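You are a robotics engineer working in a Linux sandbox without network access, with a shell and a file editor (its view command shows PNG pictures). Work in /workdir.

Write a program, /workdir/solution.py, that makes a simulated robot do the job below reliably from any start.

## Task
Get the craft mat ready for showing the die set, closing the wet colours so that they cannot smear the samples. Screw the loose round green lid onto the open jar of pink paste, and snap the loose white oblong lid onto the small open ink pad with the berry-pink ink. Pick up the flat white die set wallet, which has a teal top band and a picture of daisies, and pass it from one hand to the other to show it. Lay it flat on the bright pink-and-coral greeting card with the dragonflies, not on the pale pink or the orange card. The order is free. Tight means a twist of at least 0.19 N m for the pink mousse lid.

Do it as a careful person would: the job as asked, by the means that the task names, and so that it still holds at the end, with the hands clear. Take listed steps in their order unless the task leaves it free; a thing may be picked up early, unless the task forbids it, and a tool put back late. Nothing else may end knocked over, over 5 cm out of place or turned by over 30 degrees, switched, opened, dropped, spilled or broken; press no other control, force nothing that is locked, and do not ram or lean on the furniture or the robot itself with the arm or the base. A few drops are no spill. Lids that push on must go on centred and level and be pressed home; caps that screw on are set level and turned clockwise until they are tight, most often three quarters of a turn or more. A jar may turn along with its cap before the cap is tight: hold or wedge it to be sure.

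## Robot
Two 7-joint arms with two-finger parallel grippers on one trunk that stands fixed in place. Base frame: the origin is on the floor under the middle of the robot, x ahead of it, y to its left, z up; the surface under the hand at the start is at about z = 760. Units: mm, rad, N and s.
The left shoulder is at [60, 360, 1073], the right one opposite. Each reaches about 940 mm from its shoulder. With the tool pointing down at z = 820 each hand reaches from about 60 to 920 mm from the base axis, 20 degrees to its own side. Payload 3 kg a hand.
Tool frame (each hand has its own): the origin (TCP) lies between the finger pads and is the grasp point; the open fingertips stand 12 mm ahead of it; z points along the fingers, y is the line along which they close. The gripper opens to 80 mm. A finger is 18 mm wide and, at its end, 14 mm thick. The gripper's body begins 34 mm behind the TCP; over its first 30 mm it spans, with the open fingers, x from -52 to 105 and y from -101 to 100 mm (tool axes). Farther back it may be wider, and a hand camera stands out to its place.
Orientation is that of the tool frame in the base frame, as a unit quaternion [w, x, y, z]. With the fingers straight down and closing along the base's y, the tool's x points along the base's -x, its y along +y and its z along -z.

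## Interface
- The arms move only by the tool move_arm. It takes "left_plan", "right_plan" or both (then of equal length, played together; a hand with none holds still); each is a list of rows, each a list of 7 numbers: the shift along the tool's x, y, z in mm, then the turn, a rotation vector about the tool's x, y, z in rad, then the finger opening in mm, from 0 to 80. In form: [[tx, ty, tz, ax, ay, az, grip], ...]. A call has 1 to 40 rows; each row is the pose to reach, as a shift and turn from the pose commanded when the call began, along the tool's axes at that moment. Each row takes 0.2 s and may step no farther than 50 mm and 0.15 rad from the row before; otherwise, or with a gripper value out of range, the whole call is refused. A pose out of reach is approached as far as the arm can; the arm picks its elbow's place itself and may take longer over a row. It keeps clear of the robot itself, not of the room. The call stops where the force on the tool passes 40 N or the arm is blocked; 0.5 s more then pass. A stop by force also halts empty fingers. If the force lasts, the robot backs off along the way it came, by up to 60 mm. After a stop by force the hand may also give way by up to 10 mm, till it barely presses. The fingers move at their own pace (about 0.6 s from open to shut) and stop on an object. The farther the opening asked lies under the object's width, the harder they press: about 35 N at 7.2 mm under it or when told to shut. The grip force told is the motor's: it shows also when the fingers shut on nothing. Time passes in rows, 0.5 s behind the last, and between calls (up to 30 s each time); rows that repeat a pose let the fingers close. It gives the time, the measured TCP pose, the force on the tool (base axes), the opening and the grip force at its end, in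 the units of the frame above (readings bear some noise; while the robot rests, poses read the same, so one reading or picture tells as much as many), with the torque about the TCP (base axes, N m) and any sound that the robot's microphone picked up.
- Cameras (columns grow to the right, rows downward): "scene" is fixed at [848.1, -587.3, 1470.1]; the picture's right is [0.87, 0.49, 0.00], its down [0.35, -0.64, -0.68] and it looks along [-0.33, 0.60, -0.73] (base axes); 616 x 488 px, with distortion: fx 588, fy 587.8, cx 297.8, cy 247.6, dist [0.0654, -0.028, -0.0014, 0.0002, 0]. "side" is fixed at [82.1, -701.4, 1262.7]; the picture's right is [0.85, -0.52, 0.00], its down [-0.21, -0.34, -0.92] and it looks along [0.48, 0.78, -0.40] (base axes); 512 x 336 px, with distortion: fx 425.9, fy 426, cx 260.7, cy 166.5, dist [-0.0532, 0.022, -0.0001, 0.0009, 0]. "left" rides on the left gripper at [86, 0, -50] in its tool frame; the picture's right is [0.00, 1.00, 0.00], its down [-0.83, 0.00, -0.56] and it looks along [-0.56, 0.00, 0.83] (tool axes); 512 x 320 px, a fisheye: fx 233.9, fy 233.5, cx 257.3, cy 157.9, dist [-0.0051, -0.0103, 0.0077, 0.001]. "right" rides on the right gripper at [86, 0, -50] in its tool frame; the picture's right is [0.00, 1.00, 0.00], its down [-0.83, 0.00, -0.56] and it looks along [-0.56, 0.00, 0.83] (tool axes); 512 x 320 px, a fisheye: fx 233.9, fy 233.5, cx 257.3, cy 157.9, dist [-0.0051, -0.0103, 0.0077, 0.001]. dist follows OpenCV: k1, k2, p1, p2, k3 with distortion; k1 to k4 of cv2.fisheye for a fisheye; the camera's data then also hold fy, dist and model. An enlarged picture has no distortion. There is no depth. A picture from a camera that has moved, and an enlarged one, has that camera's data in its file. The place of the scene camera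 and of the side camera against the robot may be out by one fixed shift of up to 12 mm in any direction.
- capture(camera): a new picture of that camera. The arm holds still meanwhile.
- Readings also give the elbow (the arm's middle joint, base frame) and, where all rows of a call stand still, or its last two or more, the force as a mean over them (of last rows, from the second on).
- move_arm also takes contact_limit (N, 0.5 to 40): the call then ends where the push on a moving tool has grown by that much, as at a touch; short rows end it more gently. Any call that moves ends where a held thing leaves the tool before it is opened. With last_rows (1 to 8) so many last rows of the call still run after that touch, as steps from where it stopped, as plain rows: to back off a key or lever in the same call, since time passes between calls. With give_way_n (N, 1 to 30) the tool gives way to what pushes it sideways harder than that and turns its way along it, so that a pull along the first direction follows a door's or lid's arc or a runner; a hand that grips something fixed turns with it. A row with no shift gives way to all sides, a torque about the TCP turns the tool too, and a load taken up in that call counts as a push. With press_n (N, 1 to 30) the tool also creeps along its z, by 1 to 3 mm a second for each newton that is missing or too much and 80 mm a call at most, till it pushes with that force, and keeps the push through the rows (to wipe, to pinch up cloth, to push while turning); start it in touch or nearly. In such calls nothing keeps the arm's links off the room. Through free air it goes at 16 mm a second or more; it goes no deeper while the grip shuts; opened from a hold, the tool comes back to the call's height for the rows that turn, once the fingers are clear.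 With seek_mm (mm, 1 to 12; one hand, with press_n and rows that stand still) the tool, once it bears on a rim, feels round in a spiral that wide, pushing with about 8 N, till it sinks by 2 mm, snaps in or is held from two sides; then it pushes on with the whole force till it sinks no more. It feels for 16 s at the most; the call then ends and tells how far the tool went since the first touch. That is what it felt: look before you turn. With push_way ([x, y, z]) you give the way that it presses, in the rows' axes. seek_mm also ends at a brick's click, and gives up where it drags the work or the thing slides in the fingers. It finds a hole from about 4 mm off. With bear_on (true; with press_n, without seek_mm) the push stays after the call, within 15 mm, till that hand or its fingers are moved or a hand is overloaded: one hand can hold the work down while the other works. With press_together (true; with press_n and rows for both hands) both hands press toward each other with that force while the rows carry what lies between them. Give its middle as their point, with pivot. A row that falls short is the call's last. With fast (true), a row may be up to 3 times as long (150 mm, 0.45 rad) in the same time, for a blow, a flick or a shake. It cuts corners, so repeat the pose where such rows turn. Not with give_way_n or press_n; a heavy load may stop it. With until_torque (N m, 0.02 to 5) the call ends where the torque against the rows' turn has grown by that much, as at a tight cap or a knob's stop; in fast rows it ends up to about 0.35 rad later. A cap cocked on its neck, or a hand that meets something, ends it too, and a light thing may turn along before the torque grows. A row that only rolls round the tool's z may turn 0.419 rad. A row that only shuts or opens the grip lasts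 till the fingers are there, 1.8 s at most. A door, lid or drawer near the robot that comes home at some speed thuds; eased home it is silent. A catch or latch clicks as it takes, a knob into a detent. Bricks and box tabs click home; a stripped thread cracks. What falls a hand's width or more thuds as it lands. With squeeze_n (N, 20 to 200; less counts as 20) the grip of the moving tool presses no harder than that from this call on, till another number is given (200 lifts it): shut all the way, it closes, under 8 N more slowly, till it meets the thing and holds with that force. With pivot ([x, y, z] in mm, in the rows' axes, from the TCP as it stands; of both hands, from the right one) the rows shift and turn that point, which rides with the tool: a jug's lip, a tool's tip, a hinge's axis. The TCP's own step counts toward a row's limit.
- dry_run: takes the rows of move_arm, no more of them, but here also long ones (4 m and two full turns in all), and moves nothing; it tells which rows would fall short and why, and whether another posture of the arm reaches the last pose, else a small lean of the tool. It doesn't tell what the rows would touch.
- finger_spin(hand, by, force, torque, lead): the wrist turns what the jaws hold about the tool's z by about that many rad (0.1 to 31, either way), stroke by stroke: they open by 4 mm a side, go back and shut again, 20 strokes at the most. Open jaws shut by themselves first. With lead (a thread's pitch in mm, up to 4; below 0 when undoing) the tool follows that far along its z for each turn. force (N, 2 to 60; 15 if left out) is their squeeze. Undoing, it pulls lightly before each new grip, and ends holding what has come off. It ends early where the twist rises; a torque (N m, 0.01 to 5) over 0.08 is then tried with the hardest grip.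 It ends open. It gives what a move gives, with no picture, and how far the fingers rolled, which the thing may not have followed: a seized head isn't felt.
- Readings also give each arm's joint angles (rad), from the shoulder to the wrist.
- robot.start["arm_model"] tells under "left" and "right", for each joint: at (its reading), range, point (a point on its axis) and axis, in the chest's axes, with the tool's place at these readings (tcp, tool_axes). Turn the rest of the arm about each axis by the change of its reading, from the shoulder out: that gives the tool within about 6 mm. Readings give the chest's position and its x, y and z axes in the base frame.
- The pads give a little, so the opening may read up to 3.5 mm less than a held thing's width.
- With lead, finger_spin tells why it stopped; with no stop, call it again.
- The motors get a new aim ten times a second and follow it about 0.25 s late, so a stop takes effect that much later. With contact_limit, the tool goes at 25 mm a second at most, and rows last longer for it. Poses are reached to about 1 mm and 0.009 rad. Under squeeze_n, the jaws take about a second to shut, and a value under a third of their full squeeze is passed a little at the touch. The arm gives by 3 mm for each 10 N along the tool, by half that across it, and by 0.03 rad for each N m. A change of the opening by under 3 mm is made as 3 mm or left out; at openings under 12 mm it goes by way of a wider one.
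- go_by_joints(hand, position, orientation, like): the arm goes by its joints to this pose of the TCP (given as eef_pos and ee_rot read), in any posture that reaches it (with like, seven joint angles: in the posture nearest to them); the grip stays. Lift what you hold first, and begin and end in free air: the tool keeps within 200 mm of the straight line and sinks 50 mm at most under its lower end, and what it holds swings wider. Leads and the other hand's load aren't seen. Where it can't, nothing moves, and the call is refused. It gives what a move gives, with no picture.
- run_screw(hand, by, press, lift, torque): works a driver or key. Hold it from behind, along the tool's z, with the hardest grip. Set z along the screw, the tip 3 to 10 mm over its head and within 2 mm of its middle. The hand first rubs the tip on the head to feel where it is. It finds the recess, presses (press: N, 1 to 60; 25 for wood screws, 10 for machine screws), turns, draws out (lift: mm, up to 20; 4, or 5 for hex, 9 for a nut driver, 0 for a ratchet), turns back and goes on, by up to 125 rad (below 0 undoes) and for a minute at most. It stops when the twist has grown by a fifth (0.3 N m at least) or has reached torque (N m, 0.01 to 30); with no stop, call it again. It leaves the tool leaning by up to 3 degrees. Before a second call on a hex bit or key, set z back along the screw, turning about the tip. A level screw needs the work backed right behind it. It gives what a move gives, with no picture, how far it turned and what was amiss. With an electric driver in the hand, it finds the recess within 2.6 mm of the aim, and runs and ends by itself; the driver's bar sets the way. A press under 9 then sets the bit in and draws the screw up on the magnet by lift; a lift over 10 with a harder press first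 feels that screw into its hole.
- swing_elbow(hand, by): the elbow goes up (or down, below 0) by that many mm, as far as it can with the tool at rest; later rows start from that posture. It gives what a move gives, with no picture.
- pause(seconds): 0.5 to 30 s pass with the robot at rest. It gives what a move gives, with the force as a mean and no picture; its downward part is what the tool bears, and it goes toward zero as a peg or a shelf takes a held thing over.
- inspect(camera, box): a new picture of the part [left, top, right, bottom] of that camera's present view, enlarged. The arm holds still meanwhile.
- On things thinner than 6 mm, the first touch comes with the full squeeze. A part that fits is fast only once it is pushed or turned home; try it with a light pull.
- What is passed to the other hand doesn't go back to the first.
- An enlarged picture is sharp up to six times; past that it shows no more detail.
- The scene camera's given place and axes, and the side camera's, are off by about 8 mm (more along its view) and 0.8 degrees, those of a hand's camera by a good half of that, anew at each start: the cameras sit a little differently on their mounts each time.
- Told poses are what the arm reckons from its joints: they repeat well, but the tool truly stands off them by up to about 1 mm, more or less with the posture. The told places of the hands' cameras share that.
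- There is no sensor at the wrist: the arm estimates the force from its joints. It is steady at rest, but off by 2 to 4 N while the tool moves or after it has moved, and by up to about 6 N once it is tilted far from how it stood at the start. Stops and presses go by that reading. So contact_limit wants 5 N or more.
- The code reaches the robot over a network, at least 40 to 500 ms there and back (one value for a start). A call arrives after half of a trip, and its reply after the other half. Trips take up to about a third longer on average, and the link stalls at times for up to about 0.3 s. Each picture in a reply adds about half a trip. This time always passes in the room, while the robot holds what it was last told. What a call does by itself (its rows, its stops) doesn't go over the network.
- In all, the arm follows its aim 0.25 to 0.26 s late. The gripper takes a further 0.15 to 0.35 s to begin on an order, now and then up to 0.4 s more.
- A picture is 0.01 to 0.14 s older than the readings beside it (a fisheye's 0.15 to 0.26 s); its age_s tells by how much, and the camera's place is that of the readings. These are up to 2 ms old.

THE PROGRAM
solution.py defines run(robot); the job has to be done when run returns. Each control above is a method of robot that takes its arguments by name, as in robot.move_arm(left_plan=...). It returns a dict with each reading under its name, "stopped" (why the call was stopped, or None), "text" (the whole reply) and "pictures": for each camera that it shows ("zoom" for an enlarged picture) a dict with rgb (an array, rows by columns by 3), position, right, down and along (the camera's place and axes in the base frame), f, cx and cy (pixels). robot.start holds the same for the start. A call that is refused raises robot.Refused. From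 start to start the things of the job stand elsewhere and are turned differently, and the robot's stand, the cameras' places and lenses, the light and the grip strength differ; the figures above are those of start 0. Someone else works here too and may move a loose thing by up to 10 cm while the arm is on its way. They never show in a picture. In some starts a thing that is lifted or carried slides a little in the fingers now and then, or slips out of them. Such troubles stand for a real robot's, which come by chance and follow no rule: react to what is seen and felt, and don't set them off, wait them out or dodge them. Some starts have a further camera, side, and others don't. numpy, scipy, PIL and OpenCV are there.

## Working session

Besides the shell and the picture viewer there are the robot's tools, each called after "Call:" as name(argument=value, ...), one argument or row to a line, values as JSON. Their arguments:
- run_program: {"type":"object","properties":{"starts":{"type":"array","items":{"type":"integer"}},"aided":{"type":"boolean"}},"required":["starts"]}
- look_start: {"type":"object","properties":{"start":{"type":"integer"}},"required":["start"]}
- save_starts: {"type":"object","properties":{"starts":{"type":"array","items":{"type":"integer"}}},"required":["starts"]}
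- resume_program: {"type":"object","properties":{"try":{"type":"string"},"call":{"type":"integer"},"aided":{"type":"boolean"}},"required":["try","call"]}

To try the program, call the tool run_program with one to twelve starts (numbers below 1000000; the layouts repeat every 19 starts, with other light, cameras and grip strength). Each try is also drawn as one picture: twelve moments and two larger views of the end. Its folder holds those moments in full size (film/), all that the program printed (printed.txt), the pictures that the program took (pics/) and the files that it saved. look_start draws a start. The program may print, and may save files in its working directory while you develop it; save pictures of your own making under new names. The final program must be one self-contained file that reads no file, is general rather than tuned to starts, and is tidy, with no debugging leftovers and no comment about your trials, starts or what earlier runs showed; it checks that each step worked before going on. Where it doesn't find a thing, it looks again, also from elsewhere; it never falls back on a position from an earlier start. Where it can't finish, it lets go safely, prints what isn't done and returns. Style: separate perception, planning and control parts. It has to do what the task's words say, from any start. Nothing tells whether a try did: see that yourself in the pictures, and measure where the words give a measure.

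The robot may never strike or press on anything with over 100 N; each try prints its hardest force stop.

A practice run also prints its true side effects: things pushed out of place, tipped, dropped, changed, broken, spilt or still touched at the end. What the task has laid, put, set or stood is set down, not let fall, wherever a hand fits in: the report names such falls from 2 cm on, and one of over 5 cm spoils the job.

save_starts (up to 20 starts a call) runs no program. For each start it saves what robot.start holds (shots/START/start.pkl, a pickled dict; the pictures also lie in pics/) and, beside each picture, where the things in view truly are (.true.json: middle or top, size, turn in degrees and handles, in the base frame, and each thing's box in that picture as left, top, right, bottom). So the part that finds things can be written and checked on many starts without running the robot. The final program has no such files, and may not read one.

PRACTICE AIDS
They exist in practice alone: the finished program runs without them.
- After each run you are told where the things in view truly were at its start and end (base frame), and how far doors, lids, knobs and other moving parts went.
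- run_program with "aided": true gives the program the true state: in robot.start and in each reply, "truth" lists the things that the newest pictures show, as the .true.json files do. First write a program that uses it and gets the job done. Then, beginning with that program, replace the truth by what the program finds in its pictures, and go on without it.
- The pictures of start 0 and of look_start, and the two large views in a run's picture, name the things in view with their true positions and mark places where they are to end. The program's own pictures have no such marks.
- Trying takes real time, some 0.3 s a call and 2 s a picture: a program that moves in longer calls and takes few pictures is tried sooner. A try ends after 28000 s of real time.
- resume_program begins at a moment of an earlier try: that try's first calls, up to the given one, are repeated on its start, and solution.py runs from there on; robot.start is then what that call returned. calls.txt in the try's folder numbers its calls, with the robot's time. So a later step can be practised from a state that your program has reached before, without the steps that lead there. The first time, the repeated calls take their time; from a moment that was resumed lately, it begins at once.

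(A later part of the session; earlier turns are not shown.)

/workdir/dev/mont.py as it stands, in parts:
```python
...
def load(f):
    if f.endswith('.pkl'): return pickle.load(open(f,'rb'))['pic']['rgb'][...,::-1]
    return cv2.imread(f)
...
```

Call:
run_program(
  starts=[101,102,103,104,105,106],
  aided=true,
)

```text
start 101: the program ran to its end; ended at 424 s after 260 calls; force stops 0; side effects: none; picture: runs/015_start101/film.png
truly, at the start (base frame, mm): pink mousse jar middle [832.0, -60.0, 784.0], turned -138.0 degrees; pink dye ink pad middle [589.0, -57.0, 773.0], turned -66.0 degrees; die set wallet middle [413.0, 230.0, 848.0], turned -90.0 degrees; dragonfly greeting card middle [697.0, 199.0, 769.0], turned -85.0 degrees; die wallet cover middle [413.0, 230.0, 850.0], turned to -0.0 degrees (shut 0.0, open 178.0); wooden card rack middle [440.0, 230.0, 803.0], turned -90.0 degrees; yellow blending tool middle [560.0, -205.0, 796.0], turned -90.0 degrees; pink blending tool middle [630.0, -205.0, 796.0], turned -90.0 degrees; coral dye pad lid middle [606.0, -94.0, 778.0], turned -66.0 degrees; coral dye ink pad middle [606.0, -94.0, 773.0], turned -66.0 degrees; yellow pigment pad lid middle [719.0, -68.0, 815.0], turned -119.0 degrees; white blending tool middle [700.0, -202.0, 796.0], turned -90.0 degrees; yellow pigment ink pad middle [719.0, -68.0, 809.0], turned -119.0 degrees; red pigment pad lid middle [720.0, -66.0, 797.0], turned -114.0 degrees; pink dye pad lid middle [450.0, -70.0, 766.0], turned -90.0 degrees; wooden stamp middle [600.0, -290.0, 772.0], turned -96.0 degrees
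truly, at the end (base frame, mm): pink mousse jar middle [832.0, -60.0, 784.0], turned 180.0 degrees; pink dye ink pad middle [591.0, -56.0, 773.0], turned -66.0 degrees; die set wallet middle [696.0, 230.0, 775.0], turned -87.0 degrees; dragonfly greeting card middle [692.0, 199.0, 770.0], turned -81.0 degrees; wooden card rack middle [440.0, 230.0, 803.0], turned -90.0 degrees; wooden stamp middle [535.0, -305.0, 772.0], turned -82.0 degrees; cream card panel middle [595.0, -435.0, 760.0], turned -87.0 degrees; wooden stamp middle [600.0, -290.0, 772.0], turned -96.0 degrees; blue cleaning cloth middle [358.0, -642.0, 761.0], its own corners [[251.0, -545.0, 761.0], [259.0, -743.0, 761.0], [458.0, -735.0, 761.0], [450.0, -538.0, 761.0]], 100% lying open; yellow blending tool middle [560.0, -205.0, 796.0], turned -90.0 degrees; leaf folder flap middle [657.0, 389.0, 769.0], turned to -0.0 degrees (shut 0.0, open 178.0); leaf embossing folder middle [657.0, 389.0, 767.0], turned -59.0 degrees; white card blank front middle [585.0, -610.0, 764.0], turned to 2.4 degrees (shut 0.0, open 178.0); white card blank middle [585.0, -610.0, 760.0], turned -92.0 degrees; flower folder flap middle [689.0, 354.0, 774.0], turned to -0.0 degrees (shut 0.0, open 178.0); peach card blank front middle [610.0, 615.0, 764.0], turned to 2.4 degrees (shut 0.0, open 178.0)
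truly, parts that move: die wallet cover turns from 0 (shut) to 178 (open) degrees: -0 at the start, -0 to -0 on the way, -0 at the end; dragonfly greeting card front turns from 0 (shut) to 178 (open) degrees: -0 at the start, -0 to -0 on the way, -0 at the end; orange card flap turns from 0 (shut) to 178 (open) degrees: -0 at the start, -0 to -0 on the way, -0 at the end; leaf folder flap turns from 0 (shut) to 178 (open) degrees: -0 at the start, -0 to -0 on the way, -0 at the end; flower folder flap turns from 0 (shut) to 178 (open) degrees: -0 at the start, -0 to -0 on the way, -0 at the end; white card blank front turns from 0 (shut) to 178 (open) degrees: 2.4 at the start, 2.4 to 2.4 on the way, 2.4 at the end; pale pink greeting card front turns from 0 (shut) to 178 (open) degrees: -0 at the start, -0 to -0 on the way, -0 at the end; peach card blank front turns from 0 (shut) to 178 (open) degrees: 2.4 at the start, 2.4 to 2.4 on the way, 2.4 at the end
Not done: showing the wallet and laying it on the card (no corner of the wallet stands free).

start 102: the program ran to its end; ended at 381 s after 230 calls; force stops 0; side effects: none; picture: runs/015_start102/film.png
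truly, at the start (base frame, mm): pink mousse jar middle [832.0, -172.0, 784.0], turned -16.0 degrees; pink dye ink pad middle [589.0, -107.0, 773.0], turned -66.0 degrees; die set wallet middle [412.0, 180.0, 848.0], turned -90.0 degrees; dragonfly greeting card middle [696.0, 149.0, 769.0], turned -85.0 degrees; dragonfly greeting card front middle [696.0, 149.0, 771.0], turned to -0.0 degrees (shut 0.0, open 178.0); glass craft mat middle [695.0, 97.0, 763.0], turned -90.0 degrees; flower folder flap middle [689.0, 304.0, 774.0], turned to -0.0 degrees (shut 0.0, open 178.0); flower embossing folder middle [689.0, 304.0, 772.0], turned -68.0 degrees; leaf folder flap middle [657.0, 339.0, 769.0], turned to -0.0 degrees (shut 0.0, open 178.0); leaf embossing folder middle [657.0, 339.0, 767.0], turned -59.0 degrees; flower folder sleeve middle [719.0, 316.0, 773.0], turned -68.0 degrees; orange card flap middle [635.0, 25.0, 768.0], turned to -0.0 degrees (shut 0.0, open 178.0); pale pink greeting card front middle [746.0, 44.0, 771.0], turned to -0.0 degrees (shut 0.0, open 178.0); pale pink greeting card middle [746.0, 44.0, 770.0], turned -104.0 degrees; die wallet cover middle [412.0, 180.0, 850.0], turned to -0.0 degrees (shut 0.0, open 178.0); orange greeting card middle [677.0, 12.0, 767.0], turned -111.0 degrees
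truly, at the end (base frame, mm): pink mousse jar middle [832.0, -172.0, 784.0], turned -71.0 degrees; pink dye ink pad middle [591.0, -106.0, 773.0], turned -66.0 degrees; die set wallet middle [695.0, 142.0, 775.0], turned -86.0 degrees; dragonfly greeting card middle [696.0, 149.0, 770.0], turned -85.0 degrees; wooden stamp middle [535.0, -355.0, 772.0], turned -82.0 degrees; yellow blending tool middle [560.0, -255.0, 796.0], turned -90.0 degrees; wooden stamp middle [600.0, -340.0, 772.0], turned -96.0 degrees; cream card panel middle [595.0, -485.0, 760.0], turned -87.0 degrees; wooden card rack middle [440.0, 180.0, 803.0], turned -90.0 degrees; pink blending tool middle [630.0, -255.0, 796.0], turned -90.0 degrees; peach card blank front middle [610.0, 565.0, 764.0], turned to 2.4 degrees (shut 0.0, open 178.0); peach card blank middle [610.0, 565.0, 760.0], turned -92.0 degrees; leaf folder flap middle [657.0, 339.0, 769.0], turned to -0.0 degrees (shut 0.0, open 178.0); leaf embossing folder middle [657.0, 339.0, 767.0], turned -59.0 degrees; blue cleaning cloth middle [358.0, -692.0, 761.0], its own corners [[251.0, -595.0, 761.0], [259.0, -793.0, 761.0], [458.0, -785.0, 761.0], [450.0, -588.0, 761.0]], 100% lying open; flower folder flap middle [689.0, 304.0, 774.0], turned to -0.0 degrees (shut 0.0, open 178.0)
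truly, parts that move: dragonfly greeting card front turns from 0 (shut) to 178 (open) degrees: -0 at the start, -0 to -0 on the way, -0 at the end; flower folder flap turns from 0 (shut) to 178 (open) degrees: -0 at the start, -0 to -0 on the way, -0 at the end; leaf folder flap turns from 0 (shut) to 178 (open) degrees: -0 at the start, -0 to -0 on the way, -0 at the end; orange card flap turns from 0 (shut) to 178 (open) degrees: -0 at the start, -0 to -0 on the way, -0 at the end; pale pink greeting card front turns from 0 (shut) to 178 (open) degrees: -0 at the start, -0 to -0 on the way, -0 at the end; die wallet cover turns from 0 (shut) to 178 (open) degrees: -0 at the start, -0.1 to -0 on the way, -0 at the end; white card blank front turns from 0 (shut) to 178 (open) degrees: 2.4 at the start, 2.4 to 2.4 on the way, 2.4 at the end; peach card blank front turns from 0 (shut) to 178 (open) degrees: 2.4 at the start, 2.4 to 2.4 on the way, 2.4 at the end

start 103: the program ran to its end; ended at 455 s after 266 calls; force stops 0; side effects: none; picture: runs/015_start103/film.png
truly, at the start (base frame, mm): pink mousse jar middle [853.0, -82.0, 784.0], turned -99.0 degrees; pink dye ink pad middle [589.0, -107.0, 773.0], turned -66.0 degrees; die set wallet middle [412.0, 180.0, 848.0], turned -90.0 degrees; dragonfly greeting card middle [696.0, 149.0, 769.0], turned -85.0 degrees; die wallet cover middle [412.0, 180.0, 850.0], turned to -0.0 degrees (shut 0.0, open 178.0); yellow pigment pad lid middle [720.0, -118.0, 815.0], turned -119.0 degrees; pink blending tool middle [630.0, -255.0, 796.0], turned -90.0 degrees; yellow blending tool middle [560.0, -255.0, 796.0], turned -90.0 degrees; yellow pigment ink pad middle [720.0, -118.0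, 809.0], turned -119.0 degrees; white blending tool middle [700.0, -252.0, 796.0], turned -90.0 degrees; coral dye pad lid middle [606.0, -144.0, 778.0], turned -66.0 degrees; red pigment pad lid middle [720.0, -116.0, 797.0], turned -114.0 degrees; coral dye ink pad middle [606.0, -144.0, 773.0], turned -66.0 degrees; wooden card rack middle [440.0, 180.0, 803.0], turned -90.0 degrees; red pigment ink pad middle [720.0, -116.0, 791.0], turned -114.0 degrees; green pigment pad lid middle [718.0, -113.0, 779.0], turned -112.0 degrees
truly, at the end (base frame, mm): pink mousse jar middle [853.0, -82.0, 784.0], turned -142.0 degrees; pink dye ink pad middle [591.0, -105.0, 773.0], turned -66.0 degrees; die set wallet middle [691.0, 209.0, 775.0], turned -87.0 degrees; dragonfly greeting card middle [693.0, 149.0, 770.0], turned -82.0 degrees; wooden stamp middle [535.0, -355.0, 772.0], turned -82.0 degrees; yellow blending tool middle [560.0, -255.0, 796.0], turned -90.0 degrees; wooden stamp middle [600.0, -340.0, 772.0], turned -96.0 degrees; wooden card rack middle [440.0, 180.0, 803.0], turned -90.0 degrees; cream card panel middle [595.0, -485.0, 760.0], turned -87.0 degrees; pink blending tool middle [630.0, -255.0, 796.0], turned -90.0 degrees; peach card blank front middle [610.0, 565.0, 764.0], turned to 2.4 degrees (shut 0.0, open 178.0); peach card blank middle [610.0, 565.0, 760.0], turned -92.0 degrees; leaf folder flap middle [657.0, 339.0, 769.0], turned to -0.0 degrees (shut 0.0, open 178.0); leaf embossing folder middle [657.0, 339.0, 767.0], turned -59.0 degrees; blue cleaning cloth middle [358.0, -692.0, 761.0], its own corners [[251.0, -595.0, 761.0], [259.0, -793.0, 761.0], [458.0, -785.0, 761.0], [450.0, -588.0, 761.0]], 100% lying open; flower folder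 flap middle [689.0, 305.0, 774.0], turned to -0.0 degrees (shut 0.0, open 178.0)
truly, parts that move: die wallet cover turns from 0 (shut) to 178 (open) degrees: -0 at the start, -0.1 to -0 on the way, -0 at the end; flower folder flap turns from 0 (shut) to 178 (open) degrees: -0 at the start, -0 to -0 on the way, -0 at the end; leaf folder flap turns from 0 (shut) to 178 (open) degrees: -0 at the start, -0 to -0 on the way, -0 at the end; dragonfly greeting card front turns from 0 (shut) to 178 (open) degrees: -0 at the start, -0 to -0 on the way, -0 at the end; white card blank front turns from 0 (shut) to 178 (open) degrees: 2.4 at the start, 2.4 to 2.4 on the way, 2.4 at the end; pale pink greeting card front turns from 0 (shut) to 178 (open) degrees: -0 at the start, -0 to -0 on the way, -0 at the end; orange card flap turns from 0 (shut) to 178 (open) degrees: -0 at the start, -0 to -0 on the way, -0 at the end; peach card blank front turns from 0 (shut) to 178 (open) degrees: 2.4 at the start, 2.4 to 2.4 on the way, 2.4 at the end
Not done: showing the wallet and laying it on the card (no corner of the wallet stands free).

start 104: the program ran to its end; ended at 439 s after 248 calls; force stops 0; side effects: none; picture: runs/015_start104/film.png
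truly, at the start (base frame, mm): pink mousse jar middle [836.0, -92.0, 784.0], turned 30.0 degrees; pink dye ink pad middle [589.0, -107.0, 773.0], turned -66.0 degrees; die set wallet middle [412.0, 180.0, 848.0], turned -90.0 degrees; dragonfly greeting card middle [696.0, 149.0, 769.0], turned -85.0 degrees; yellow blending tool middle [560.0, -255.0, 796.0], turned -90.0 degrees; coral dye pad lid middle [606.0, -144.0, 778.0], turned -66.0 degrees; pink blending tool middle [630.0, -255.0, 796.0], turned -90.0 degrees; coral dye ink pad middle [606.0, -144.0, 773.0], turned -66.0 degrees; pink dye pad lid middle [450.0, -120.0, 766.0], turned -90.0 degrees; wooden stamp middle [535.0, -355.0, 772.0], turned -82.0 degrees; wooden stamp middle [600.0, -340.0, 772.0], turned -96.0 degrees; white blending tool middle [700.0, -252.0, 796.0], turned -90.0 degrees; yellow pigment pad lid middle [719.0, -118.0, 815.0], turned -119.0 degrees; die wallet cover middle [412.0, 180.0, 850.0], turned to -0.0 degrees (shut 0.0, open 178.0); yellow pigment ink pad middle [719.0, -118.0, 809.0], turned -119.0 degrees; red pigment pad lid middle [720.0, -116.0, 797.0], turned -114.0 degrees
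truly, at the end (base frame, mm): pink mousse jar middle [836.0, -91.0, 784.0], turned 0.0 degrees; pink dye ink pad middle [591.0, -106.0, 773.0], turned -66.0 degrees; die set wallet middle [692.0, 201.0, 775.0], turned -87.0 degrees; dragonfly greeting card middle [692.0, 149.0, 770.0], turned -81.0 degrees; wooden stamp middle [535.0, -355.0, 772.0], turned -82.0 degrees; yellow blending tool middle [560.0, -255.0, 796.0], turned -90.0 degrees; wooden stamp middle [600.0, -340.0, 772.0], turned -96.0 degrees; cream card panel middle [595.0, -485.0, 760.0], turned -87.0 degrees; wooden card rack middle [440.0, 180.0, 803.0], turned -90.0 degrees; pink blending tool middle [630.0, -255.0, 796.0], turned -90.0 degrees; peach card blank front middle [610.0, 565.0, 764.0], turned to 2.4 degrees (shut 0.0, open 178.0); peach card blank middle [610.0, 565.0, 760.0], turned -92.0 degrees; leaf folder flap middle [657.0, 339.0, 769.0], turned to -0.0 degrees (shut 0.0, open 178.0); leaf embossing folder middle [657.0, 339.0, 767.0], turned -59.0 degrees; blue cleaning cloth middle [358.0, -692.0, 761.0], its own corners [[251.0, -595.0, 761.0], [259.0, -793.0, 761.0], [458.0, -785.0, 761.0], [450.0, -588.0, 761.0]], 100% lying open; flower folder flap middle [689.0, 304.0, 774.0], turned to -0.0 degrees (shut 0.0, open 178.0)
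truly, parts that move: die wallet cover turns from 0 (shut) to 178 (open) degrees: -0 at the start, -0.1 to -0 on the way, -0 at the end; flower folder flap turns from 0 (shut) to 178 (open) degrees: -0 at the start, -0 to -0 on the way, -0 at the end; leaf folder flap turns from 0 (shut) to 178 (open) degrees: -0 at the start, -0 to -0 on the way, -0 at the end; dragonfly greeting card front turns from 0 (shut) to 178 (open) degrees: -0 at the start, -0 to -0 on the way, -0 at the end; white card blank front turns from 0 (shut) to 178 (open) degrees: 2.4 at the start, 2.4 to 2.4 on the way, 2.4 at the end; pale pink greeting card front turns from 0 (shut) to 178 (open) degrees: -0 at the start, -0 to -0 on the way, -0 at the end; orange card flap turns from 0 (shut) to 178 (open) degrees: -0 at the start, -0 to -0 on the way, -0 at the end; peach card blank front turns from 0 (shut) to 178 (open) degrees: 2.4 at the start, 2.4 to 2.4 on the way, 2.4 at the end
Not done: showing the wallet and laying it on the card (no corner of the wallet stands free).

start 105: the program ran to its end; ended at 342 s after 207 calls; force stops 0; side effects: none; picture: runs/015_start105/film.png
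truly, at the start (base frame, mm): pink mousse jar middle [787.0, -90.0, 784.0], turned 29.0 degrees; pink dye ink pad middle [539.0, -107.0, 773.0], turned -66.0 degrees; die set wallet middle [362.0, 180.0, 848.0], turned -90.0 degrees; dragonfly greeting card middle [646.0, 149.0, 769.0], turned -85.0 degrees; flower folder flap middle [639.0, 304.0, 774.0], turned to -0.0 degrees (shut 0.0, open 178.0); flower embossing folder middle [639.0, 304.0, 772.0], turned -68.0 degrees; leaf folder flap middle [607.0, 339.0, 769.0], turned to -0.0 degrees (shut 0.0, open 178.0); leaf embossing folder middle [607.0, 339.0, 767.0], turned -59.0 degrees; dragonfly greeting card front middle [646.0, 149.0, 771.0], turned to -0.0 degrees (shut 0.0, open 178.0); flower folder sleeve middle [669.0, 316.0, 773.0], turned -68.0 degrees; leaf folder sleeve middle [634.0, 355.0, 768.0], turned -59.0 degrees; glass craft mat middle [645.0, 97.0, 763.0], turned -90.0 degrees; yellow blending tool middle [510.0, -255.0, 796.0], turned -90.0 degrees; coral dye pad lid middle [556.0, -144.0, 778.0], turned -66.0 degrees; die wallet cover middle [362.0, 180.0, 850.0], turned to -0.0 degrees (shut 0.0, open 178.0); pink blending tool middle [580.0, -255.0, 796.0], turned -90.0 degrees
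truly, at the end (base frame, mm): pink mousse jar middle [788.0, -90.0, 784.0], turned 0.0 degrees; pink dye ink pad middle [541.0, -106.0, 773.0], turned -66.0 degrees; die set wallet middle [647.0, 141.0, 773.0], turned -84.0 degrees; dragonfly greeting card middle [646.0, 149.0, 769.0], turned -85.0 degrees; wooden stamp middle [485.0, -355.0, 772.0], turned -82.0 degrees; wooden stamp middle [550.0, -340.0, 772.0], turned -96.0 degrees; yellow blending tool middle [510.0, -255.0, 796.0], turned -90.0 degrees; cream card panel middle [545.0, -485.0, 760.0], turned -87.0 degrees; wooden card rack middle [390.0, 180.0, 803.0], turned -90.0 degrees; pink blending tool middle [580.0, -255.0, 796.0], turned -90.0 degrees; leaf folder flap middle [607.0, 339.0, 769.0], turned to -0.0 degrees (shut 0.0, open 178.0); peach card blank front middle [560.0, 565.0, 764.0], turned to 2.4 degrees (shut 0.0, open 178.0); leaf embossing folder middle [607.0, 339.0, 767.0], turned -59.0 degrees; peach card blank middle [560.0, 565.0, 760.0], turned -92.0 degrees; leaf folder sleeve middle [634.0, 355.0, 768.0], turned -59.0 degrees; flower folder flap middle [639.0, 304.0, 774.0], turned to -0.0 degrees (shut 0.0, open 178.0)
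truly, parts that move: flower folder flap turns from 0 (shut) to 178 (open) degrees: -0 at the start, -0 to -0 on the way, -0 at the end; leaf folder flap turns from 0 (shut) to 178 (open) degrees: -0 at the start, -0 to -0 on the way, -0 at the end; dragonfly greeting card front turns from 0 (shut) to 178 (open) degrees: -0 at the start, -0 to -0 on the way, -0 at the end; die wallet cover turns from 0 (shut) to 178 (open) degrees: -0 at the start, -0 to -0 on the way, -0 at the end; pale pink greeting card front turns from 0 (shut) to 178 (open) degrees: -0 at the start, -0 to -0 on the way, -0 at the end; punch lever turns from 0 (shut) to 15 (open) degrees: -0 at the start, -0 to -0 on the way, -0 at the end; white card blank front turns from 0 (shut) to 178 (open) degrees: 2.4 at the start, 2.4 to 2.4 on the way, 2.4 at the end; orange card flap turns from 0 (shut) to 178 (open) degrees: -0 at the start, -0 to -0 on the way, -0 at the end

start 106: the program ran to its end; ended at 376 s after 225 calls; force stops 0; side effects: none; picture: runs/015_start106/film.png
truly, at the start (base frame, mm): pink mousse jar middle [822.0, -119.0, 784.0], turned 173.0 degrees; pink dye ink pad middle [589.0, -57.0, 773.0], turned -66.0 degrees; die set wallet middle [413.0, 230.0, 848.0], turned -90.0 degrees; dragonfly greeting card middle [697.0, 199.0, 769.0], turned -85.0 degrees; yellow blending tool middle [560.0, -205.0, 796.0], turned -90.0 degrees; pink blending tool middle [630.0, -205.0, 796.0], turned -90.0 degrees; wooden stamp middle [600.0, -290.0, 772.0], turned -96.0 degrees; wooden stamp middle [535.0, -305.0, 772.0], turned -82.0 degrees; die wallet cover middle [413.0, 230.0, 850.0], turned to -0.0 degrees (shut 0.0, open 178.0); white blending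 tool middle [700.0, -202.0, 796.0], turned -90.0 degrees; coral dye pad lid middle [606.0, -94.0, 778.0], turned -66.0 degrees; punch lever middle [749.0, -290.0, 807.0], turned to -0.0 degrees (shut 0.0, open 15.0); coral dye ink pad middle [606.0, -94.0, 773.0], turned -66.0 degrees; wooden card rack middle [440.0, 230.0, 803.0], turned -90.0 degrees; yellow pigment pad lid middle [719.0, -68.0, 815.0], turned -119.0 degrees; yellow pigment ink pad middle [719.0, -68.0, 809.0], turned -119.0 degrees
truly, at the end (base frame, mm): pink mousse jar middle [823.0, -120.0, 784.0], turned 142.0 degrees; pink dye ink pad middle [591.0, -54.0, 773.0], turned -66.0 degrees; die set wallet middle [700.0, 203.0, 775.0], turned -88.0 degrees; dragonfly greeting card middle [692.0, 199.0, 770.0], turned -81.0 degrees; wooden card rack middle [440.0, 230.0, 803.0], turned -90.0 degrees; wooden stamp middle [535.0, -305.0, 772.0], turned -82.0 degrees; cream card panel middle [595.0, -435.0, 760.0], turned -87.0 degrees; wooden stamp middle [600.0, -290.0, 772.0], turned -96.0 degrees; blue cleaning cloth middle [358.0, -642.0, 761.0], its own corners [[251.0, -545.0, 761.0], [259.0, -743.0, 761.0], [458.0, -735.0, 761.0], [450.0, -538.0, 761.0]], 100% lying open; yellow blending tool middle [560.0, -205.0, 796.0], turned -90.0 degrees; leaf folder flap middle [657.0, 389.0, 769.0], turned to -0.0 degrees (shut 0.0, open 178.0); leaf embossing folder middle [657.0, 389.0, 767.0], turned -59.0 degrees; white card blank front middle [585.0, -610.0, 764.0], turned to 2.4 degrees (shut 0.0, open 178.0); white card blank middle [585.0, -610.0, 760.0], turned -92.0 degrees; flower folder flap middle [689.0, 354.0, 774.0], turned to -0.0 degrees (shut 0.0, open 178.0); peach card blank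 front middle [610.0, 615.0, 764.0], turned to 2.4 degrees (shut 0.0, open 178.0)
truly, parts that move: die wallet cover turns from 0 (shut) to 178 (open) degrees: -0 at the start, -0.1 to -0 on the way, -0 at the end; punch lever turns from 0 (shut) to 15 (open) degrees: -0 at the start, -0 to -0 on the way, -0 at the end; flower folder flap turns from 0 (shut) to 178 (open) degrees: -0 at the start, -0 to -0 on the way, -0 at the end; leaf folder flap turns from 0 (shut) to 178 (open) degrees: -0 at the start, -0 to -0 on the way, -0 at the end; dragonfly greeting card front turns from 0 (shut) to 178 (open) degrees: -0 at the start, -0 to -0 on the way, -0 at the end; white card blank front turns from 0 (shut) to 178 (open) degrees: 2.4 at the start, 2.4 to 2.4 on the way, 2.4 at the end; orange card flap turns from 0 (shut) to 178 (open) degrees: -0 at the start, -0 to -0 on the way, -0 at the end; pale pink greeting card front turns from 0 (shut) to 178 (open) degrees: -0 at the start, -0 to -0 on the way, -0 at the end
```

```bash
cd /workdir; for s in 103 102; do echo == $s; awk '/measure wallet/{c++} c>=3' runs/015_start$s/log.txt | cut -c1-260 | head -40; done; grep -E "LID|TROUBLE|TOUCH|REFUSED|snap|LAID" runs/015_start10[1-6]/log.txt | cut -c1-200 | grep -v LID
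```

```text
== 103
202  356.8   measure wallet 0.8 <[499.7  31.6 961.4] yaw -0.5 tilt 2.1> | true [498.0, 32.0, 959.0] -91.0 2 [954.0, 963.0]
203  360.8     . r <[ 399.7 -420.4 1059.6] yaw -179.8 tilt 179.8> miss 0.6 0.005 w 80.1 0.1 F [ 0.2 -0.8  0.1] joints  
204  363.7     . l <[692.6 190.9 924.6] yaw -175.3 tilt 127.6> miss 0.5 0.002 w 2.4 43.3 F [-0.6  0.3 -2.8]   
205  363.7   find dragonfly card 0.83 [698.65 147.36 768.  ]
206  365.8     . l <[692.5 190.7 877.8] yaw -175.4 tilt 127.5> miss 0.9 0.004 w 2.4 44.3 F [-0.3  1.8 -1.6]   
207  368.0     . l <[692.4 191.1 859.9] yaw -175.3 tilt 127.5> miss 0.5 0.004 w 2.4 44.2 F [-1.1  1.  -1. ] contact_limit=6  
208  370.8     . l <[692.4 190.9 859.9] yaw -175.3 tilt 127.6> miss 0.6 0.002 w 79.4 0.1 F [-1.1  1.2 -1.2]   
209  375.6     . l <[691.2 205.4 814.9] yaw -175.5 tilt 150.7> miss 0.5 0.002 w 79.4 0.1 F [ 0.3 -0.4 -3.7]   
210  378.5     . l <[689.2 226.4 814.4] yaw -175.5 tilt 150.7> miss 0.4 0.002 w 79.4 0.1 F [-0.3 -0.7 -2. ]   
211  380.2     . l <[688.9 256.6 933.8] yaw -175.5 tilt 150.8> miss 1.0 0.003 w 79.4 0.1 F [ 0.4  1.8 -0.4]   
212  381.4     . l <[ 689.   256.3 1010.3] yaw -175.5 tilt 150.9> miss 0.5 0.005 w 79.4 0.2 F [-2.2  0.4 -2. ]   
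213  383.5     . l <[ 650.2  210.4 1010. ] yaw 129.9 tilt 179.9> miss 0.2 0.002 w 79.4 0.0 F [-0.5 -0.4 -1.5] joints  
215  386.6     . l <[ 709.   153.9 1009.5] yaw 170.1 tilt 155.1> miss 0.8 0.004 w 79.4 0.1 F [-1.2  0.5 -2. ] joints  
216  386.6   find wallet 0.79 [695.83 212.27 777.39]
216  386.6   measure wallet 0.95 <[693.2 208.9 777.4] yaw 3.1 tilt 2.4> | true [691.0, 209.0, 775.0] -87.0 2 [772.0, 779.0]
216  386.6 LAID <[693.2 208.9 777.4] yaw 3.1 tilt 2.4> <[696.2 149.2 773.4] yaw 5.4 tilt 0.0>
216  386.6 TROUBLE show_wallet the wallet does not lie flat on the card
218  390.1     . r <[ 399.8 -420.1 1059.7] yaw -179.8 tilt 179.7> miss 0.4 0.006 w 80.1 0.1 F [-1.1  0.4  0.1]   
219  391.4     . r <[ 399.4 -420.2 1100.8] yaw -179.8 tilt 179.8> miss 1.0 0.005 w 80.1 0.0 F [-0.9 -0.8 -0.1]   
221  394.4     . l <[ 708.6  153.7 1009.8] yaw 170.0 tilt 155.1> miss 0.3 0.005 w 79.4 0.1 F [-1.2  1.1 -1.6]   
222  395.7     . l <[ 717.5  151.6 1030.4] yaw 170.0 tilt 155.2> miss 17.6 0.006 w 79.4 0.0 F [-2.7  0.5 -2.2]   left hand out of reach, approached as far as the arm can: row 2 (row 2: the arm is stretched; short by 5.0 mm and 0.0 rad)
223  396.7     . l <[ 716.6  152.4 1031.3] yaw 170.0 tilt 155.1> miss 17.2 0.005 w 79.4 0.0 F [-1.9  0.  -2.5]   left hand out of reach, approached as far as the arm can: row 1 (row 1: the arm is stretched; short by 8.0 mm and 0.0 rad)
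224  397.7     . l <[ 716.7  152.5 1032. ] yaw 170.0 tilt 155.1> miss 16.6 0.003 w 79.4 0.1 F [-1.7 -0.2 -2. ]   left hand out of reach, approached as far as the arm can: row 1 (row 1: the arm is stretched; short by 7.0 mm and 0.0 rad)
224  397.7 TROUBLE recover the left arm cannot reach its goal
224  397.7   room [np.float64(0.8429752066115702), np.float64(0.7520661157024794)]
224  397.7 TROUBLE show_wallet no corner of the wallet stands free
226  400.6     . r <[ 399.8 -420.1 1100.3] yaw -179.8 tilt 179.7> miss 0.4 0.006 w 80.1 0.1 F [-0.4 -0.4 -0.2]   
227  402.0     . r <[ 399.8 -420.  1140.6] yaw -179.8 tilt 179.8> miss 0.6 0.005 w 80.1 0.0 F [-0.3 -0.3 -0.5]   
229  404.9     . l <[ 716.8  152.5 1032.4] yaw 170.0 tilt 155.1> miss 0.4 0.003 w 79.4 0.1 F [-2.  -0.4 -2.3]   
230  405.9     . l <[ 716.5  152.4 1034.3] yaw 170.1 tilt 155.2> miss 38.0 0.002 w 79.4 0.1 F [-2.  -0.7 -2.7]   left hand out of reach, approached as far as the arm can: row 1 (row 1: the arm is stretched; short by 12.0 mm and 0.0 rad)
231  406.8     . l <[ 716.6  152.8 1035.1] yaw 170.1 tilt 155.2> miss 37.3 0.002 w 79.4 0.0 F [-3.  -0.1 -2.5]   left hand out of reach, approached as far as the arm can: row 1 (row 1: the arm is stretched; short by 12.0 mm and 0.0 rad)
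232  407.8     . l <[ 716.3  152.5 1036.1] yaw 170.1 tilt 155.2> miss 36.5 0.002 w 79.4 0.0 F [-2.7 -0.5 -1.9]   left hand out of reach, approached as far as the arm can: row 1 (row 1: the arm is stretched; short by 12.0 mm and 0.0 rad)
232  407.8 TROUBLE recover the left arm cannot reach its goal
232  407.8   room [np.float64(0.8429752066115702), np.float64(0.7520661157024794)]
232  407.8 TROUBLE show_wallet no corner of the wallet stands free
234  410.8     . r <[ 399.8 -420.  1140.2] yaw -179.8 tilt 179.7> miss 0.3 0.006 w 80.1 0.1 F [-0.2  0.  -0.3]   
235  412.1     . r <[ 399.5 -420.3 1179.9] yaw -179.8 tilt 179.8> miss 0.6 0.005 w 80.1 0.0 F [ 0.4  0.1 -0.7]   
237  415.0     . l <[ 716.3  152.5 1036.1] yaw 170.1 tilt 155.2> miss 0.0 0.0 w 79.4 0.1 F [-2.7 -0.4 -1.8]   
238  416.0     . l <[ 715.7  152.8 1037.3] yaw 170.1 tilt 155.2> miss 39.2 0.0 w 79.4 0.1 F [-1.5  0.  -2. ]   left hand out of reach, approached as far as the arm can: row 1 (row 1: the arm is stretched; short by 12.0 mm and 0.0 rad)
239  417.0     . l <[ 715.7  152.9 1038.4] yaw 170.1 tilt 155.2> miss 38.2 0.0 w 79.4 0.1 F [-1.9 -0.5 -2.8]   left hand out of reach, approached as far as the arm can: row 1 (row 1: the arm is stretched; short by 12.0 mm and 0.0 rad)
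== 102
215  348.9   measure wallet 0.92 <[500.   31.6 961.8] yaw 0.0 tilt 2.5> | true [500.0, 32.0, 960.0] -90.0 2 [954.0, 965.0]
216  352.5     . r <[ 399.7 -420.1 1060.4] yaw 179.9 tilt 179.9> miss 0.5 0.003 w 79.9 0.1 F [2.  0.9 0.7] joints  
217  355.4     . l <[691.5 188.8 924.3] yaw -176.1 tilt 127.4> miss 0.5 0.004 w 2.6 36.9 F [ 2.1 -0.7  0.2]   
218  355.4   find dragonfly card 0.83 [698.03 146.19 768.  ]
219  357.0     . l <[691.2 188.9 877.1] yaw -176.0 tilt 127.2> miss 0.5 0.003 w 2.6 36.7 F [ 2.3 -0.7  1.1]   
220  359.0     . l <[691.3 188.  859.3] yaw -176.0 tilt 127.2> miss 0.6 0.003 w 2.6 37.3 F [ 1.8 -0.4  0.7] contact_limit=6  
221  361.8     . l <[691.3 188.  859.2] yaw -176.0 tilt 127.2> miss 0.6 0.003 w 79.5 0.1 F [ 1.7 -0.5  0.5]   
222  366.5     . l <[689.7 202.7 814.8] yaw -176.1 tilt 150.1> miss 0.5 0.004 w 79.5 0.0 F [ 1.4 -1.1  0.2]   
223  369.3     . l <[687.9 223.2 814. ] yaw -176.1 tilt 150.1> miss 0.4 0.004 w 79.5 0.0 F [ 1.5 -0.9  0.7]   
224  370.9     . l <[687.6 253.5 934. ] yaw -176.1 tilt 150.1> miss 0.6 0.004 w 79.5 0.0 F [ 0.7 -1.5 -0.1]   
225  371.9     . l <[ 687.8  253.2 1010.2] yaw -176.0 tilt 150.2> miss 0.2 0.004 w 79.5 0.1 F [ 1.7 -0.8  0.3]   
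226  373.8     . l <[ 648.9  208.5 1010.1] yaw 129.9 tilt 179.7> miss 0.4 0.005 w 79.5 0.2 F [-0.6 -0.3 -0.3] joints  
228  376.5     . l <[ 707.3  152.2 1010. ] yaw 169.7 tilt 155.1> miss 0.2 0.004 w 79.5 0.1 F [-0.8  0.  -0.9] joints  
229  376.5   find wallet 0.8 [694.85 144.41 777.14]
229  376.5   measure wallet 0.95 <[695.9 141.3 776.3] yaw 4.9 tilt 1.4> | true [695.0, 142.0, 775.0] -86.0 1 [772.0, 778.0]
229  376.5 LAID <[695.9 141.3 776.3] yaw 4.9 tilt 1.4> <[695.2 147.3 773.1] yaw 5.2 tilt 0.0>
230  380.6     . l <[ 399.3  419.7 1060. ] yaw 179.9 tilt 179.8> miss 0.8 0.003 w 79.5 0.0 F [ 0.2 -2.1  0.1] joints  
230  380.6 END 352
runs/015_start101/log.txt: 42   77.4 TOUCH white lid True [0.6  0.52 0.11]
runs/015_start101/log.txt: 43   80.0     . r <[591.1 -55.  786.6] yaw -65.7 tilt 179.5> miss 2.2 0.002 w 66.7 34.9 F [-1.4  0.4 19.7] press_n=22  heard: snap
runs/015_start101/log.txt: 68  111.5 TOUCH green lid True [-0.03  0.18 -1.16]
runs/015_start101/log.txt:212  362.1 LAID <[697.6 230.8 778.6] yaw 3.8 tilt 2.3> <[696.1 199.7 773.6] yaw 5.3 tilt 0.0>
runs/015_start101/log.txt:212  362.1 TROUBLE show_wallet the wallet does not lie flat on the card
runs/015_start101/log.txt:218  370.6 TROUBLE show_wallet no corner of the wallet stands free
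runs/015_start101/log.txt:226  379.9 TROUBLE recover the left arm cannot reach its goal
runs/015_start101/log.txt:226  379.9 TROUBLE show_wallet no corner of the wallet stands free
runs/015_start101/log.txt:234  389.3 TROUBLE recover the left arm cannot reach its goal
runs/015_start101/log.txt:234  389.3 TROUBLE show_wallet no corner of the wallet stands free
runs/015_start101/log.txt:242  399.0 TROUBLE recover the left arm cannot reach its goal
runs/015_start101/log.txt:242  399.0 TROUBLE show_wallet no corner of the wallet stands free
runs/015_start101/log.txt:250  408.4 TROUBLE recover the left arm cannot reach its goal
runs/015_start101/log.txt:258  417.8 TROUBLE let_go the left arm cannot reach its goal
runs/015_start102/log.txt: 43   78.0 TOUCH white lid True [ 0.44 -0.44  0.27]
runs/015_start102/log.txt: 44   80.6     . r <[ 591.1 -105.7  787. ] yaw -66.2 tilt 179.6> miss 2.5 0.002 w 67.0 37.1 F [-3.8 -2.7 21.7] press_n=22  heard: snap
runs/015_start102/log.txt: 69  111.5 TOUCH green lid True [0.03 0.3  0.31]
runs/015_start102/log.txt:229  376.5 LAID <[695.9 141.3 776.3] yaw 4.9 tilt 1.4> <[695.2 147.3 773.1] yaw 5.2 tilt 0.0>
runs/015_start103/log.txt: 42   81.9 TOUCH white lid True [ 0.13 -0.05  0.78]
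runs/015_start103/log.txt: 43   84.7     . r <[ 591.5 -105.9  787.2] yaw -65.9 tilt 179.6> miss 2.4 0.004 w 66.7 44.1 F [-1.9 -3.  23. ] press_n=22  heard: snap
runs/015_start103/log.txt: 68  119.7 TOUCH green lid True [ 0.26 -0.66  0.17]
runs/015_start103/log.txt:216  386.6 LAID <[693.2 208.9 777.4] yaw 3.1 tilt 2.4> <[696.2 149.2 773.4] yaw 5.4 tilt 0.0>
runs/015_start103/log.txt:216  386.6 TROUBLE show_wallet the wallet does not lie flat on the card
runs/015_start103/log.txt:224  397.7 TROUBLE recover the left arm cannot reach its goal
runs/015_start103/log.txt:224  397.7 TROUBLE show_wallet no corner of the wallet stands free
runs/015_start103/log.txt:232  407.8 TROUBLE recover the left arm cannot reach its goal
runs/015_start103/log.txt:232  407.8 TROUBLE show_wallet no corner of the wallet stands free
runs/015_start103/log.txt:240  417.9 TROUBLE recover the left arm cannot reach its goal
runs/015_start103/log.txt:240  417.9 TROUBLE show_wallet no corner of the wallet stands free
runs/015_start103/log.txt:248  428.2 TROUBLE recover the left arm cannot reach its goal
runs/015_start103/log.txt:248  428.2 TROUBLE show_wallet no corner of the wallet stands free
runs/015_start103/log.txt:256  438.2 TROUBLE recover the left arm cannot reach its goal
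runs/015_start103/log.txt:264  448.6 TROUBLE let_go the left arm cannot reach its goal
runs/015_start104/log.txt: 43   86.5 TOUCH white lid True [ 0.61 -0.08  0.19]
runs/015_start104/log.txt: 44   89.2     . r <[ 590.7 -105.3  786.5] yaw -66.3 tilt 179.7> miss 2.1 0.003 w 66.6 40.0 F [-2.4 -1.  22.3] press_n=22  heard: snap
runs/015_start104/log.txt: 69  124.6 TOUCH green lid True [-0.38 -0.05 -0.09]
runs/015_start104/log.txt:198  369.0 LAID <[692.  200.4 777.8] yaw 3.4 tilt 2.8> <[694.9 148.9 773.5] yaw 5.2 tilt 0.0>
runs/015_start104/log.txt:198  369.0 TROUBLE show_wallet the wallet does not lie flat on the card
runs/015_start104/log.txt:206  380.4 TROUBLE recover the left arm cannot reach its goal
runs/015_start104/log.txt:206  380.4 TROUBLE show_wallet no corner of the wallet stands free
runs/015_start104/log.txt:214  390.8 TROUBLE recover the left arm cannot reach its goal
runs/015_start104/log.txt:214  390.8 TROUBLE show_wallet no corner of the wallet stands free
runs/015_start104/log.txt:222  401.4 TROUBLE recover the left arm cannot reach its goal
runs/015_start104/log.txt:222  401.4 TROUBLE show_wallet no corner of the wallet stands free
runs/015_start104/log.txt:230  411.9 TROUBLE recover the left arm cannot reach its goal
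runs/015_start104/log.txt:230  411.9 TROUBLE show_wallet no corner of the wallet stands free
runs/015_start104/log.txt:238  422.5 TROUBLE recover the left arm cannot reach its goal
runs/015_start104/log.txt:246  432.6 TROUBLE let_go the left arm cannot reach its goal
runs/015_start105/log.txt: 43   77.6 TOUCH white lid True [ 0.09  0.03 -0.14]
runs/015_start105/log.txt: 44   80.2     . r <[ 540.1 -105.1  786. ] yaw -66.2 tilt 180.0> miss 2.8 0.005 w 67.0 19.3 F [-1.9 -2.4 21.4] press_n=22  heard: snap
runs/015_start105/log.txt: 70  112.2 TOUCH green lid True [ 0.53 -0.51  0.26]
runs/015_start105/log.txt:206  338.7 LAID <[646.7 140.6 775.2] yaw 6.8 tilt 3.9> <[644.6 147.7 773.4] yaw 5.4 tilt 0.0>
runs/015_start106/log.txt: 35   70.7 TROUBLE close_ink_pad the right arm stopped in row 1 (right hand): the held thing left the tool; the commanded pose is now the measured one
runs/015_start106/log.txt: 62  101.3 TOUCH white lid True [0.1  0.49 1.57]
runs/015_start106/log.txt: 63  104.0     . r <[591.8 -54.8 787.3] yaw -66.3 tilt 177.4> miss 2.9 0.007 w 66.9 36.8 F [-3.4 -1.8 22.1] press_n=22  heard: snap
runs/015_start106/log.txt: 91  138.1 TOUCH green lid True [-0.14 -0.79 -0.03]
runs/015_start106/log.txt:224  371.5 LAID <[702.3 203.4 777.8] yaw 2.8 tilt 2.2> <[696.5 199.3 774. ] yaw 5.4 tilt 0.0>
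```

View /workdir/runs/015_start103/film.png

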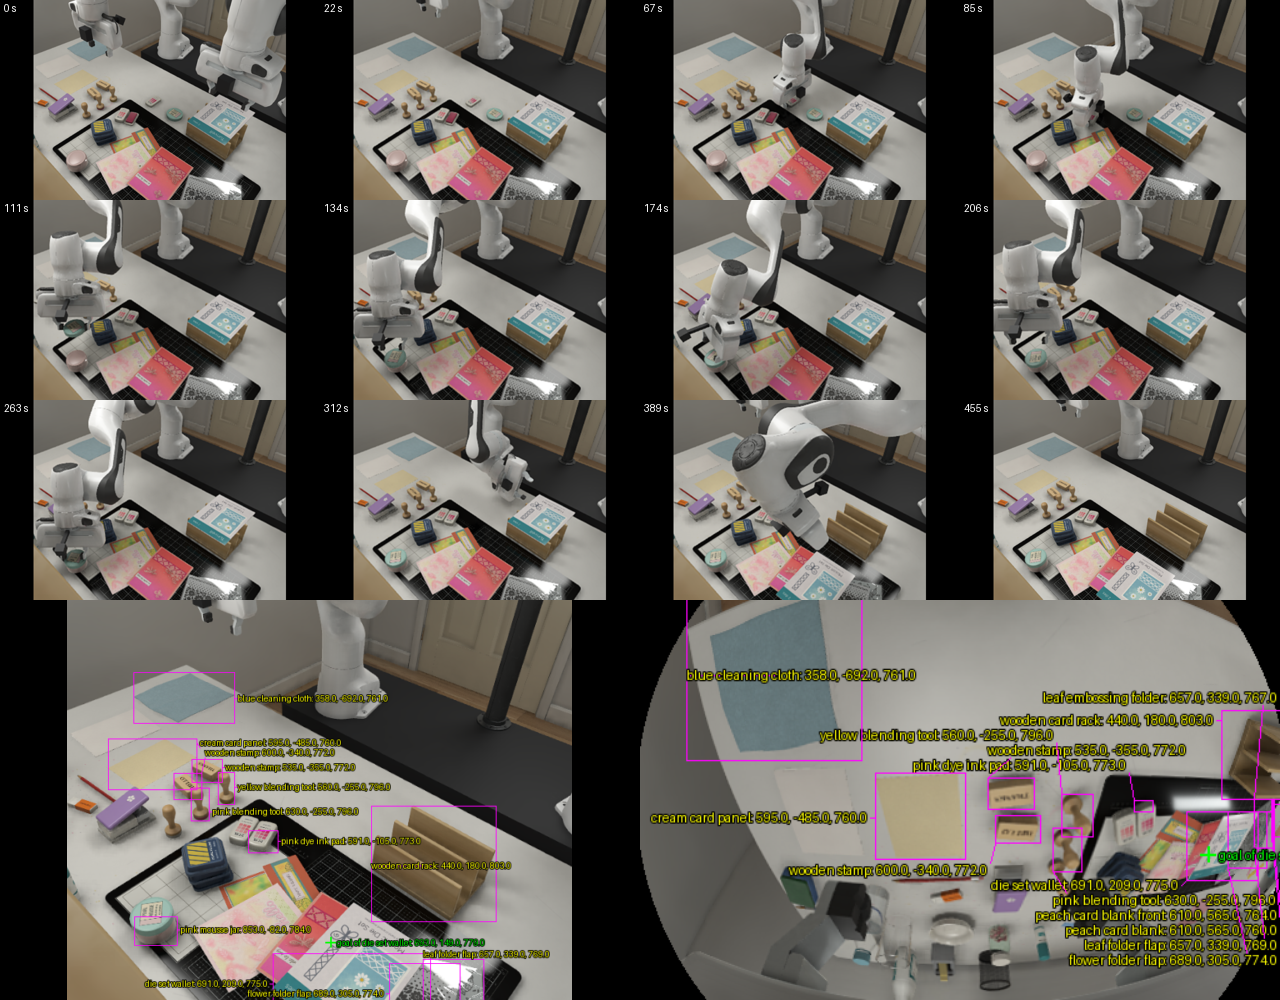

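```bash
cd /workdir; sed -n 200,212p runs/015_start103/calls.txt | cut -c1-200; grep -n "207 \|^207" runs/015_start103/calls.txt | cut -c1-300 | head -3; python3 - <<'E'
import pickle
p=pickle.load(open('runs/015_start103/pics.pkl','rb'))
for n,name,k,pics,truth in p:
    if n in (202,205):
        for t in truth:
            if 'wallet' in t['name'] or 'dragon' in t['name'] or 'folder' in t['name']: print(n,{a:b for a,b in t.items() if a not in('box',)})
E
ls dev; cat dev/show.py dev/mont.py
```

```text
200 354.5 s capture
201 356.8 s go_by_joints
202 357.1 s capture
203 360.8 s go_by_joints
204 363.7 s move_arm
205 364.0 s capture
206 365.8 s move_arm
207 368.0 s move_arm
208 370.8 s move_arm
209 375.6 s move_arm
210 378.5 s move_arm
211 380.2 s move_arm
212 381.4 s move_arm
207:207 368.0 s move_arm
202 {'name': 'die set wallet', 'centre': [498.0, 32.0, 959.0], 'size': [150.0, 205.0, 1.0], 'yaw': -91.0, 'tilt': 2, 'foot_top_z': [954.0, 963.0]}
202 {'name': 'dragonfly greeting card', 'centre': [696.0, 149.0, 769.0], 'size': [133.0, 181.0, 1.0], 'yaw': -85.0, 'tilt': 3, 'foot_top_z': [766.0, 773.0]}
202 {'name': 'die wallet cover', 'centre': [498.0, 32.0, 961.0], 'handles': [[498.0, -43.0, 962.0]], 'moves': 'turns', 'axis': [-1.0, 0.01, 0.03], 'pivot': [499.0, 107.0, 958.0], 'now': -0.0, 'shut_open': [0.0, 178.0]}
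202 {'name': 'dragonfly greeting card front', 'centre': [696.0, 149.0, 771.0], 'handles': [[703.0, 83.0, 774.0]], 'moves': 'turns', 'axis': [-1.0, -0.09, 0.0], 'pivot': [690.0, 215.0, 767.0], 'now': -0.0, 'shut_open': [0.0, 178.0]}
205 {'name': 'die set wallet', 'centre': [695.0, 143.0, 886.0], 'size': [150.0, 205.0, 1.0], 'yaw': -85.0, 'tilt': 38, 'foot_top_z': [839.0, 934.0]}
205 {'name': 'dragonfly greeting card', 'centre': [696.0, 149.0, 769.0], 'size': [133.0, 181.0, 1.0], 'yaw': -85.0, 'tilt': 3, 'foot_top_z': [766.0, 773.0]}
205 {'name': 'die wallet cover', 'centre': [695.0, 142.0, 888.0], 'handles': [[701.0, 83.0, 842.0]], 'moves': 'turns', 'axis': [-1.0, -0.09, -0.01], 'pivot': [690.0, 201.0, 933.0], 'now': -0.0, 'shut_open': [0.0, 178.0]}
205 {'name': 'dragonfly greeting card front', 'centre': [696.0, 149.0, 771.0], 'handles': [[703.0, 83.0, 774.0]], 'moves': 'turns', 'axis': [-1.0, -0.09, 0.0], 'pivot': [690.0, 215.0, 767.0], 'now': -0.0, 'shut_open': [0.0, 178.0]}
205 {'name': 'flower folder flap', 'centre': [689.0, 304.0, 774.0], 'handles': [[610.0, 273.0, 774.0]], 'moves': 'turns', 'axis': [-0.37, 0.93, 0.0], 'pivot': [768.0, 336.0, 773.0], 'now': -0.0, 'shut_open': [0.0, 178.0]}
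205 {'name': 'flower embossing folder', 'centre': [689.0, 304.0, 772.0], 'size': [126.0, 170.0, 1.0], 'yaw': -68.0, 'tilt': 0, 'foot_top_z': [771.0, 773.0]}
205 {'name': 'flower folder sleeve', 'centre': [719.0, 316.0, 773.0], 'size': [132.0, 236.0, 5.0], 'yaw': -68.0, 'tilt': 0, 'foot_top_z': [771.0, 776.0]}
205 {'name': 'leaf folder flap', 'centre': [657.0, 339.0, 769.0], 'handles': [[584.0, 296.0, 769.0]], 'moves': 'turns', 'axis': [-0.51, 0.86, 0.0], 'pivot': [730.0, 382.0, 768.0], 'now': -0.0, 'shut_open': [0.0, 178.0]}
205 {'name': 'leaf embossing folder', 'centre': [657.0, 339.0, 767.0], 'size': [126.0, 170.0, 1.0], 'yaw': -59.0, 'tilt': 0, 'foot_top_z': [767.0, 768.0]}
205 {'name': 'leaf folder sleeve', 'centre': [684.0, 355.0, 768.0], 'size': [132.0, 236.0, 5.0], 'yaw': -59.0, 'tilt': 0, 'foot_top_z': [766.0, 771.0]}
build.sh
c1.py
c10.py
c11.py
c12.py
c13.py
c14.py
c2.py
c3.py
c4.py
c5.py
c6.py
c7.py
c8.py
c9.py
data.py
e1.py
e2.py
e3.py
e4.py
e5.py
e6.py
e7.py
e8.py
kin0.py
lib0.py
lib1.py
log.py
mont.py
mounts.pkl
pv.py
show.py
t1.py
t2.py
import sys,pickle,cv2,numpy as np
sys.path.insert(0,'/workdir/dev')
from mont import mont
cols,w=int(sys.argv[1]),int(sys.argv[2]); tags=sys.argv[3].split(',')
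ims=[]
for run in sys.argv[4:]:
    for d in pickle.load(open(f'/workdir/runs/{run}/data.pkl','rb')):
        if d['tag'] in tags: ims.append(np.ascontiguousarray(d['pic']['rgb'][...,::-1]))
mont(ims,cols,w,'/workdir/pics/v.png')
import sys,pickle,cv2,numpy as np
def load(f):
    if f.endswith('.pkl'): return pickle.load(open(f,'rb'))['pic']['rgb'][...,::-1]
    return cv2.imread(f)
def mont(ims,cols,w,out):
    ims=[cv2.resize(i,(w,int(i.shape[0]*w/i.shape[1])),interpolation=cv2.INTER_CUBIC) for i in ims]
    rows=[]
    for k in range(0,len(ims),cols):
        r=ims[k:k+cols]; h=max(i.shape[0] for i in r)
        r=[np.pad(i,((0,h-i.shape[0]),(0,0),(0,0))) for i in r]
        while len(r)<cols: r.append(r[0]*0)
        rows.append(np.hstack(r))
    cv2.imwrite(out,np.vstack(rows))
if __name__=='__main__':
    mont([load(f) for f in sys.argv[3:]],int(sys.argv[1]),int(sys.argv[2]),'/workdir/pics/v.png')
```

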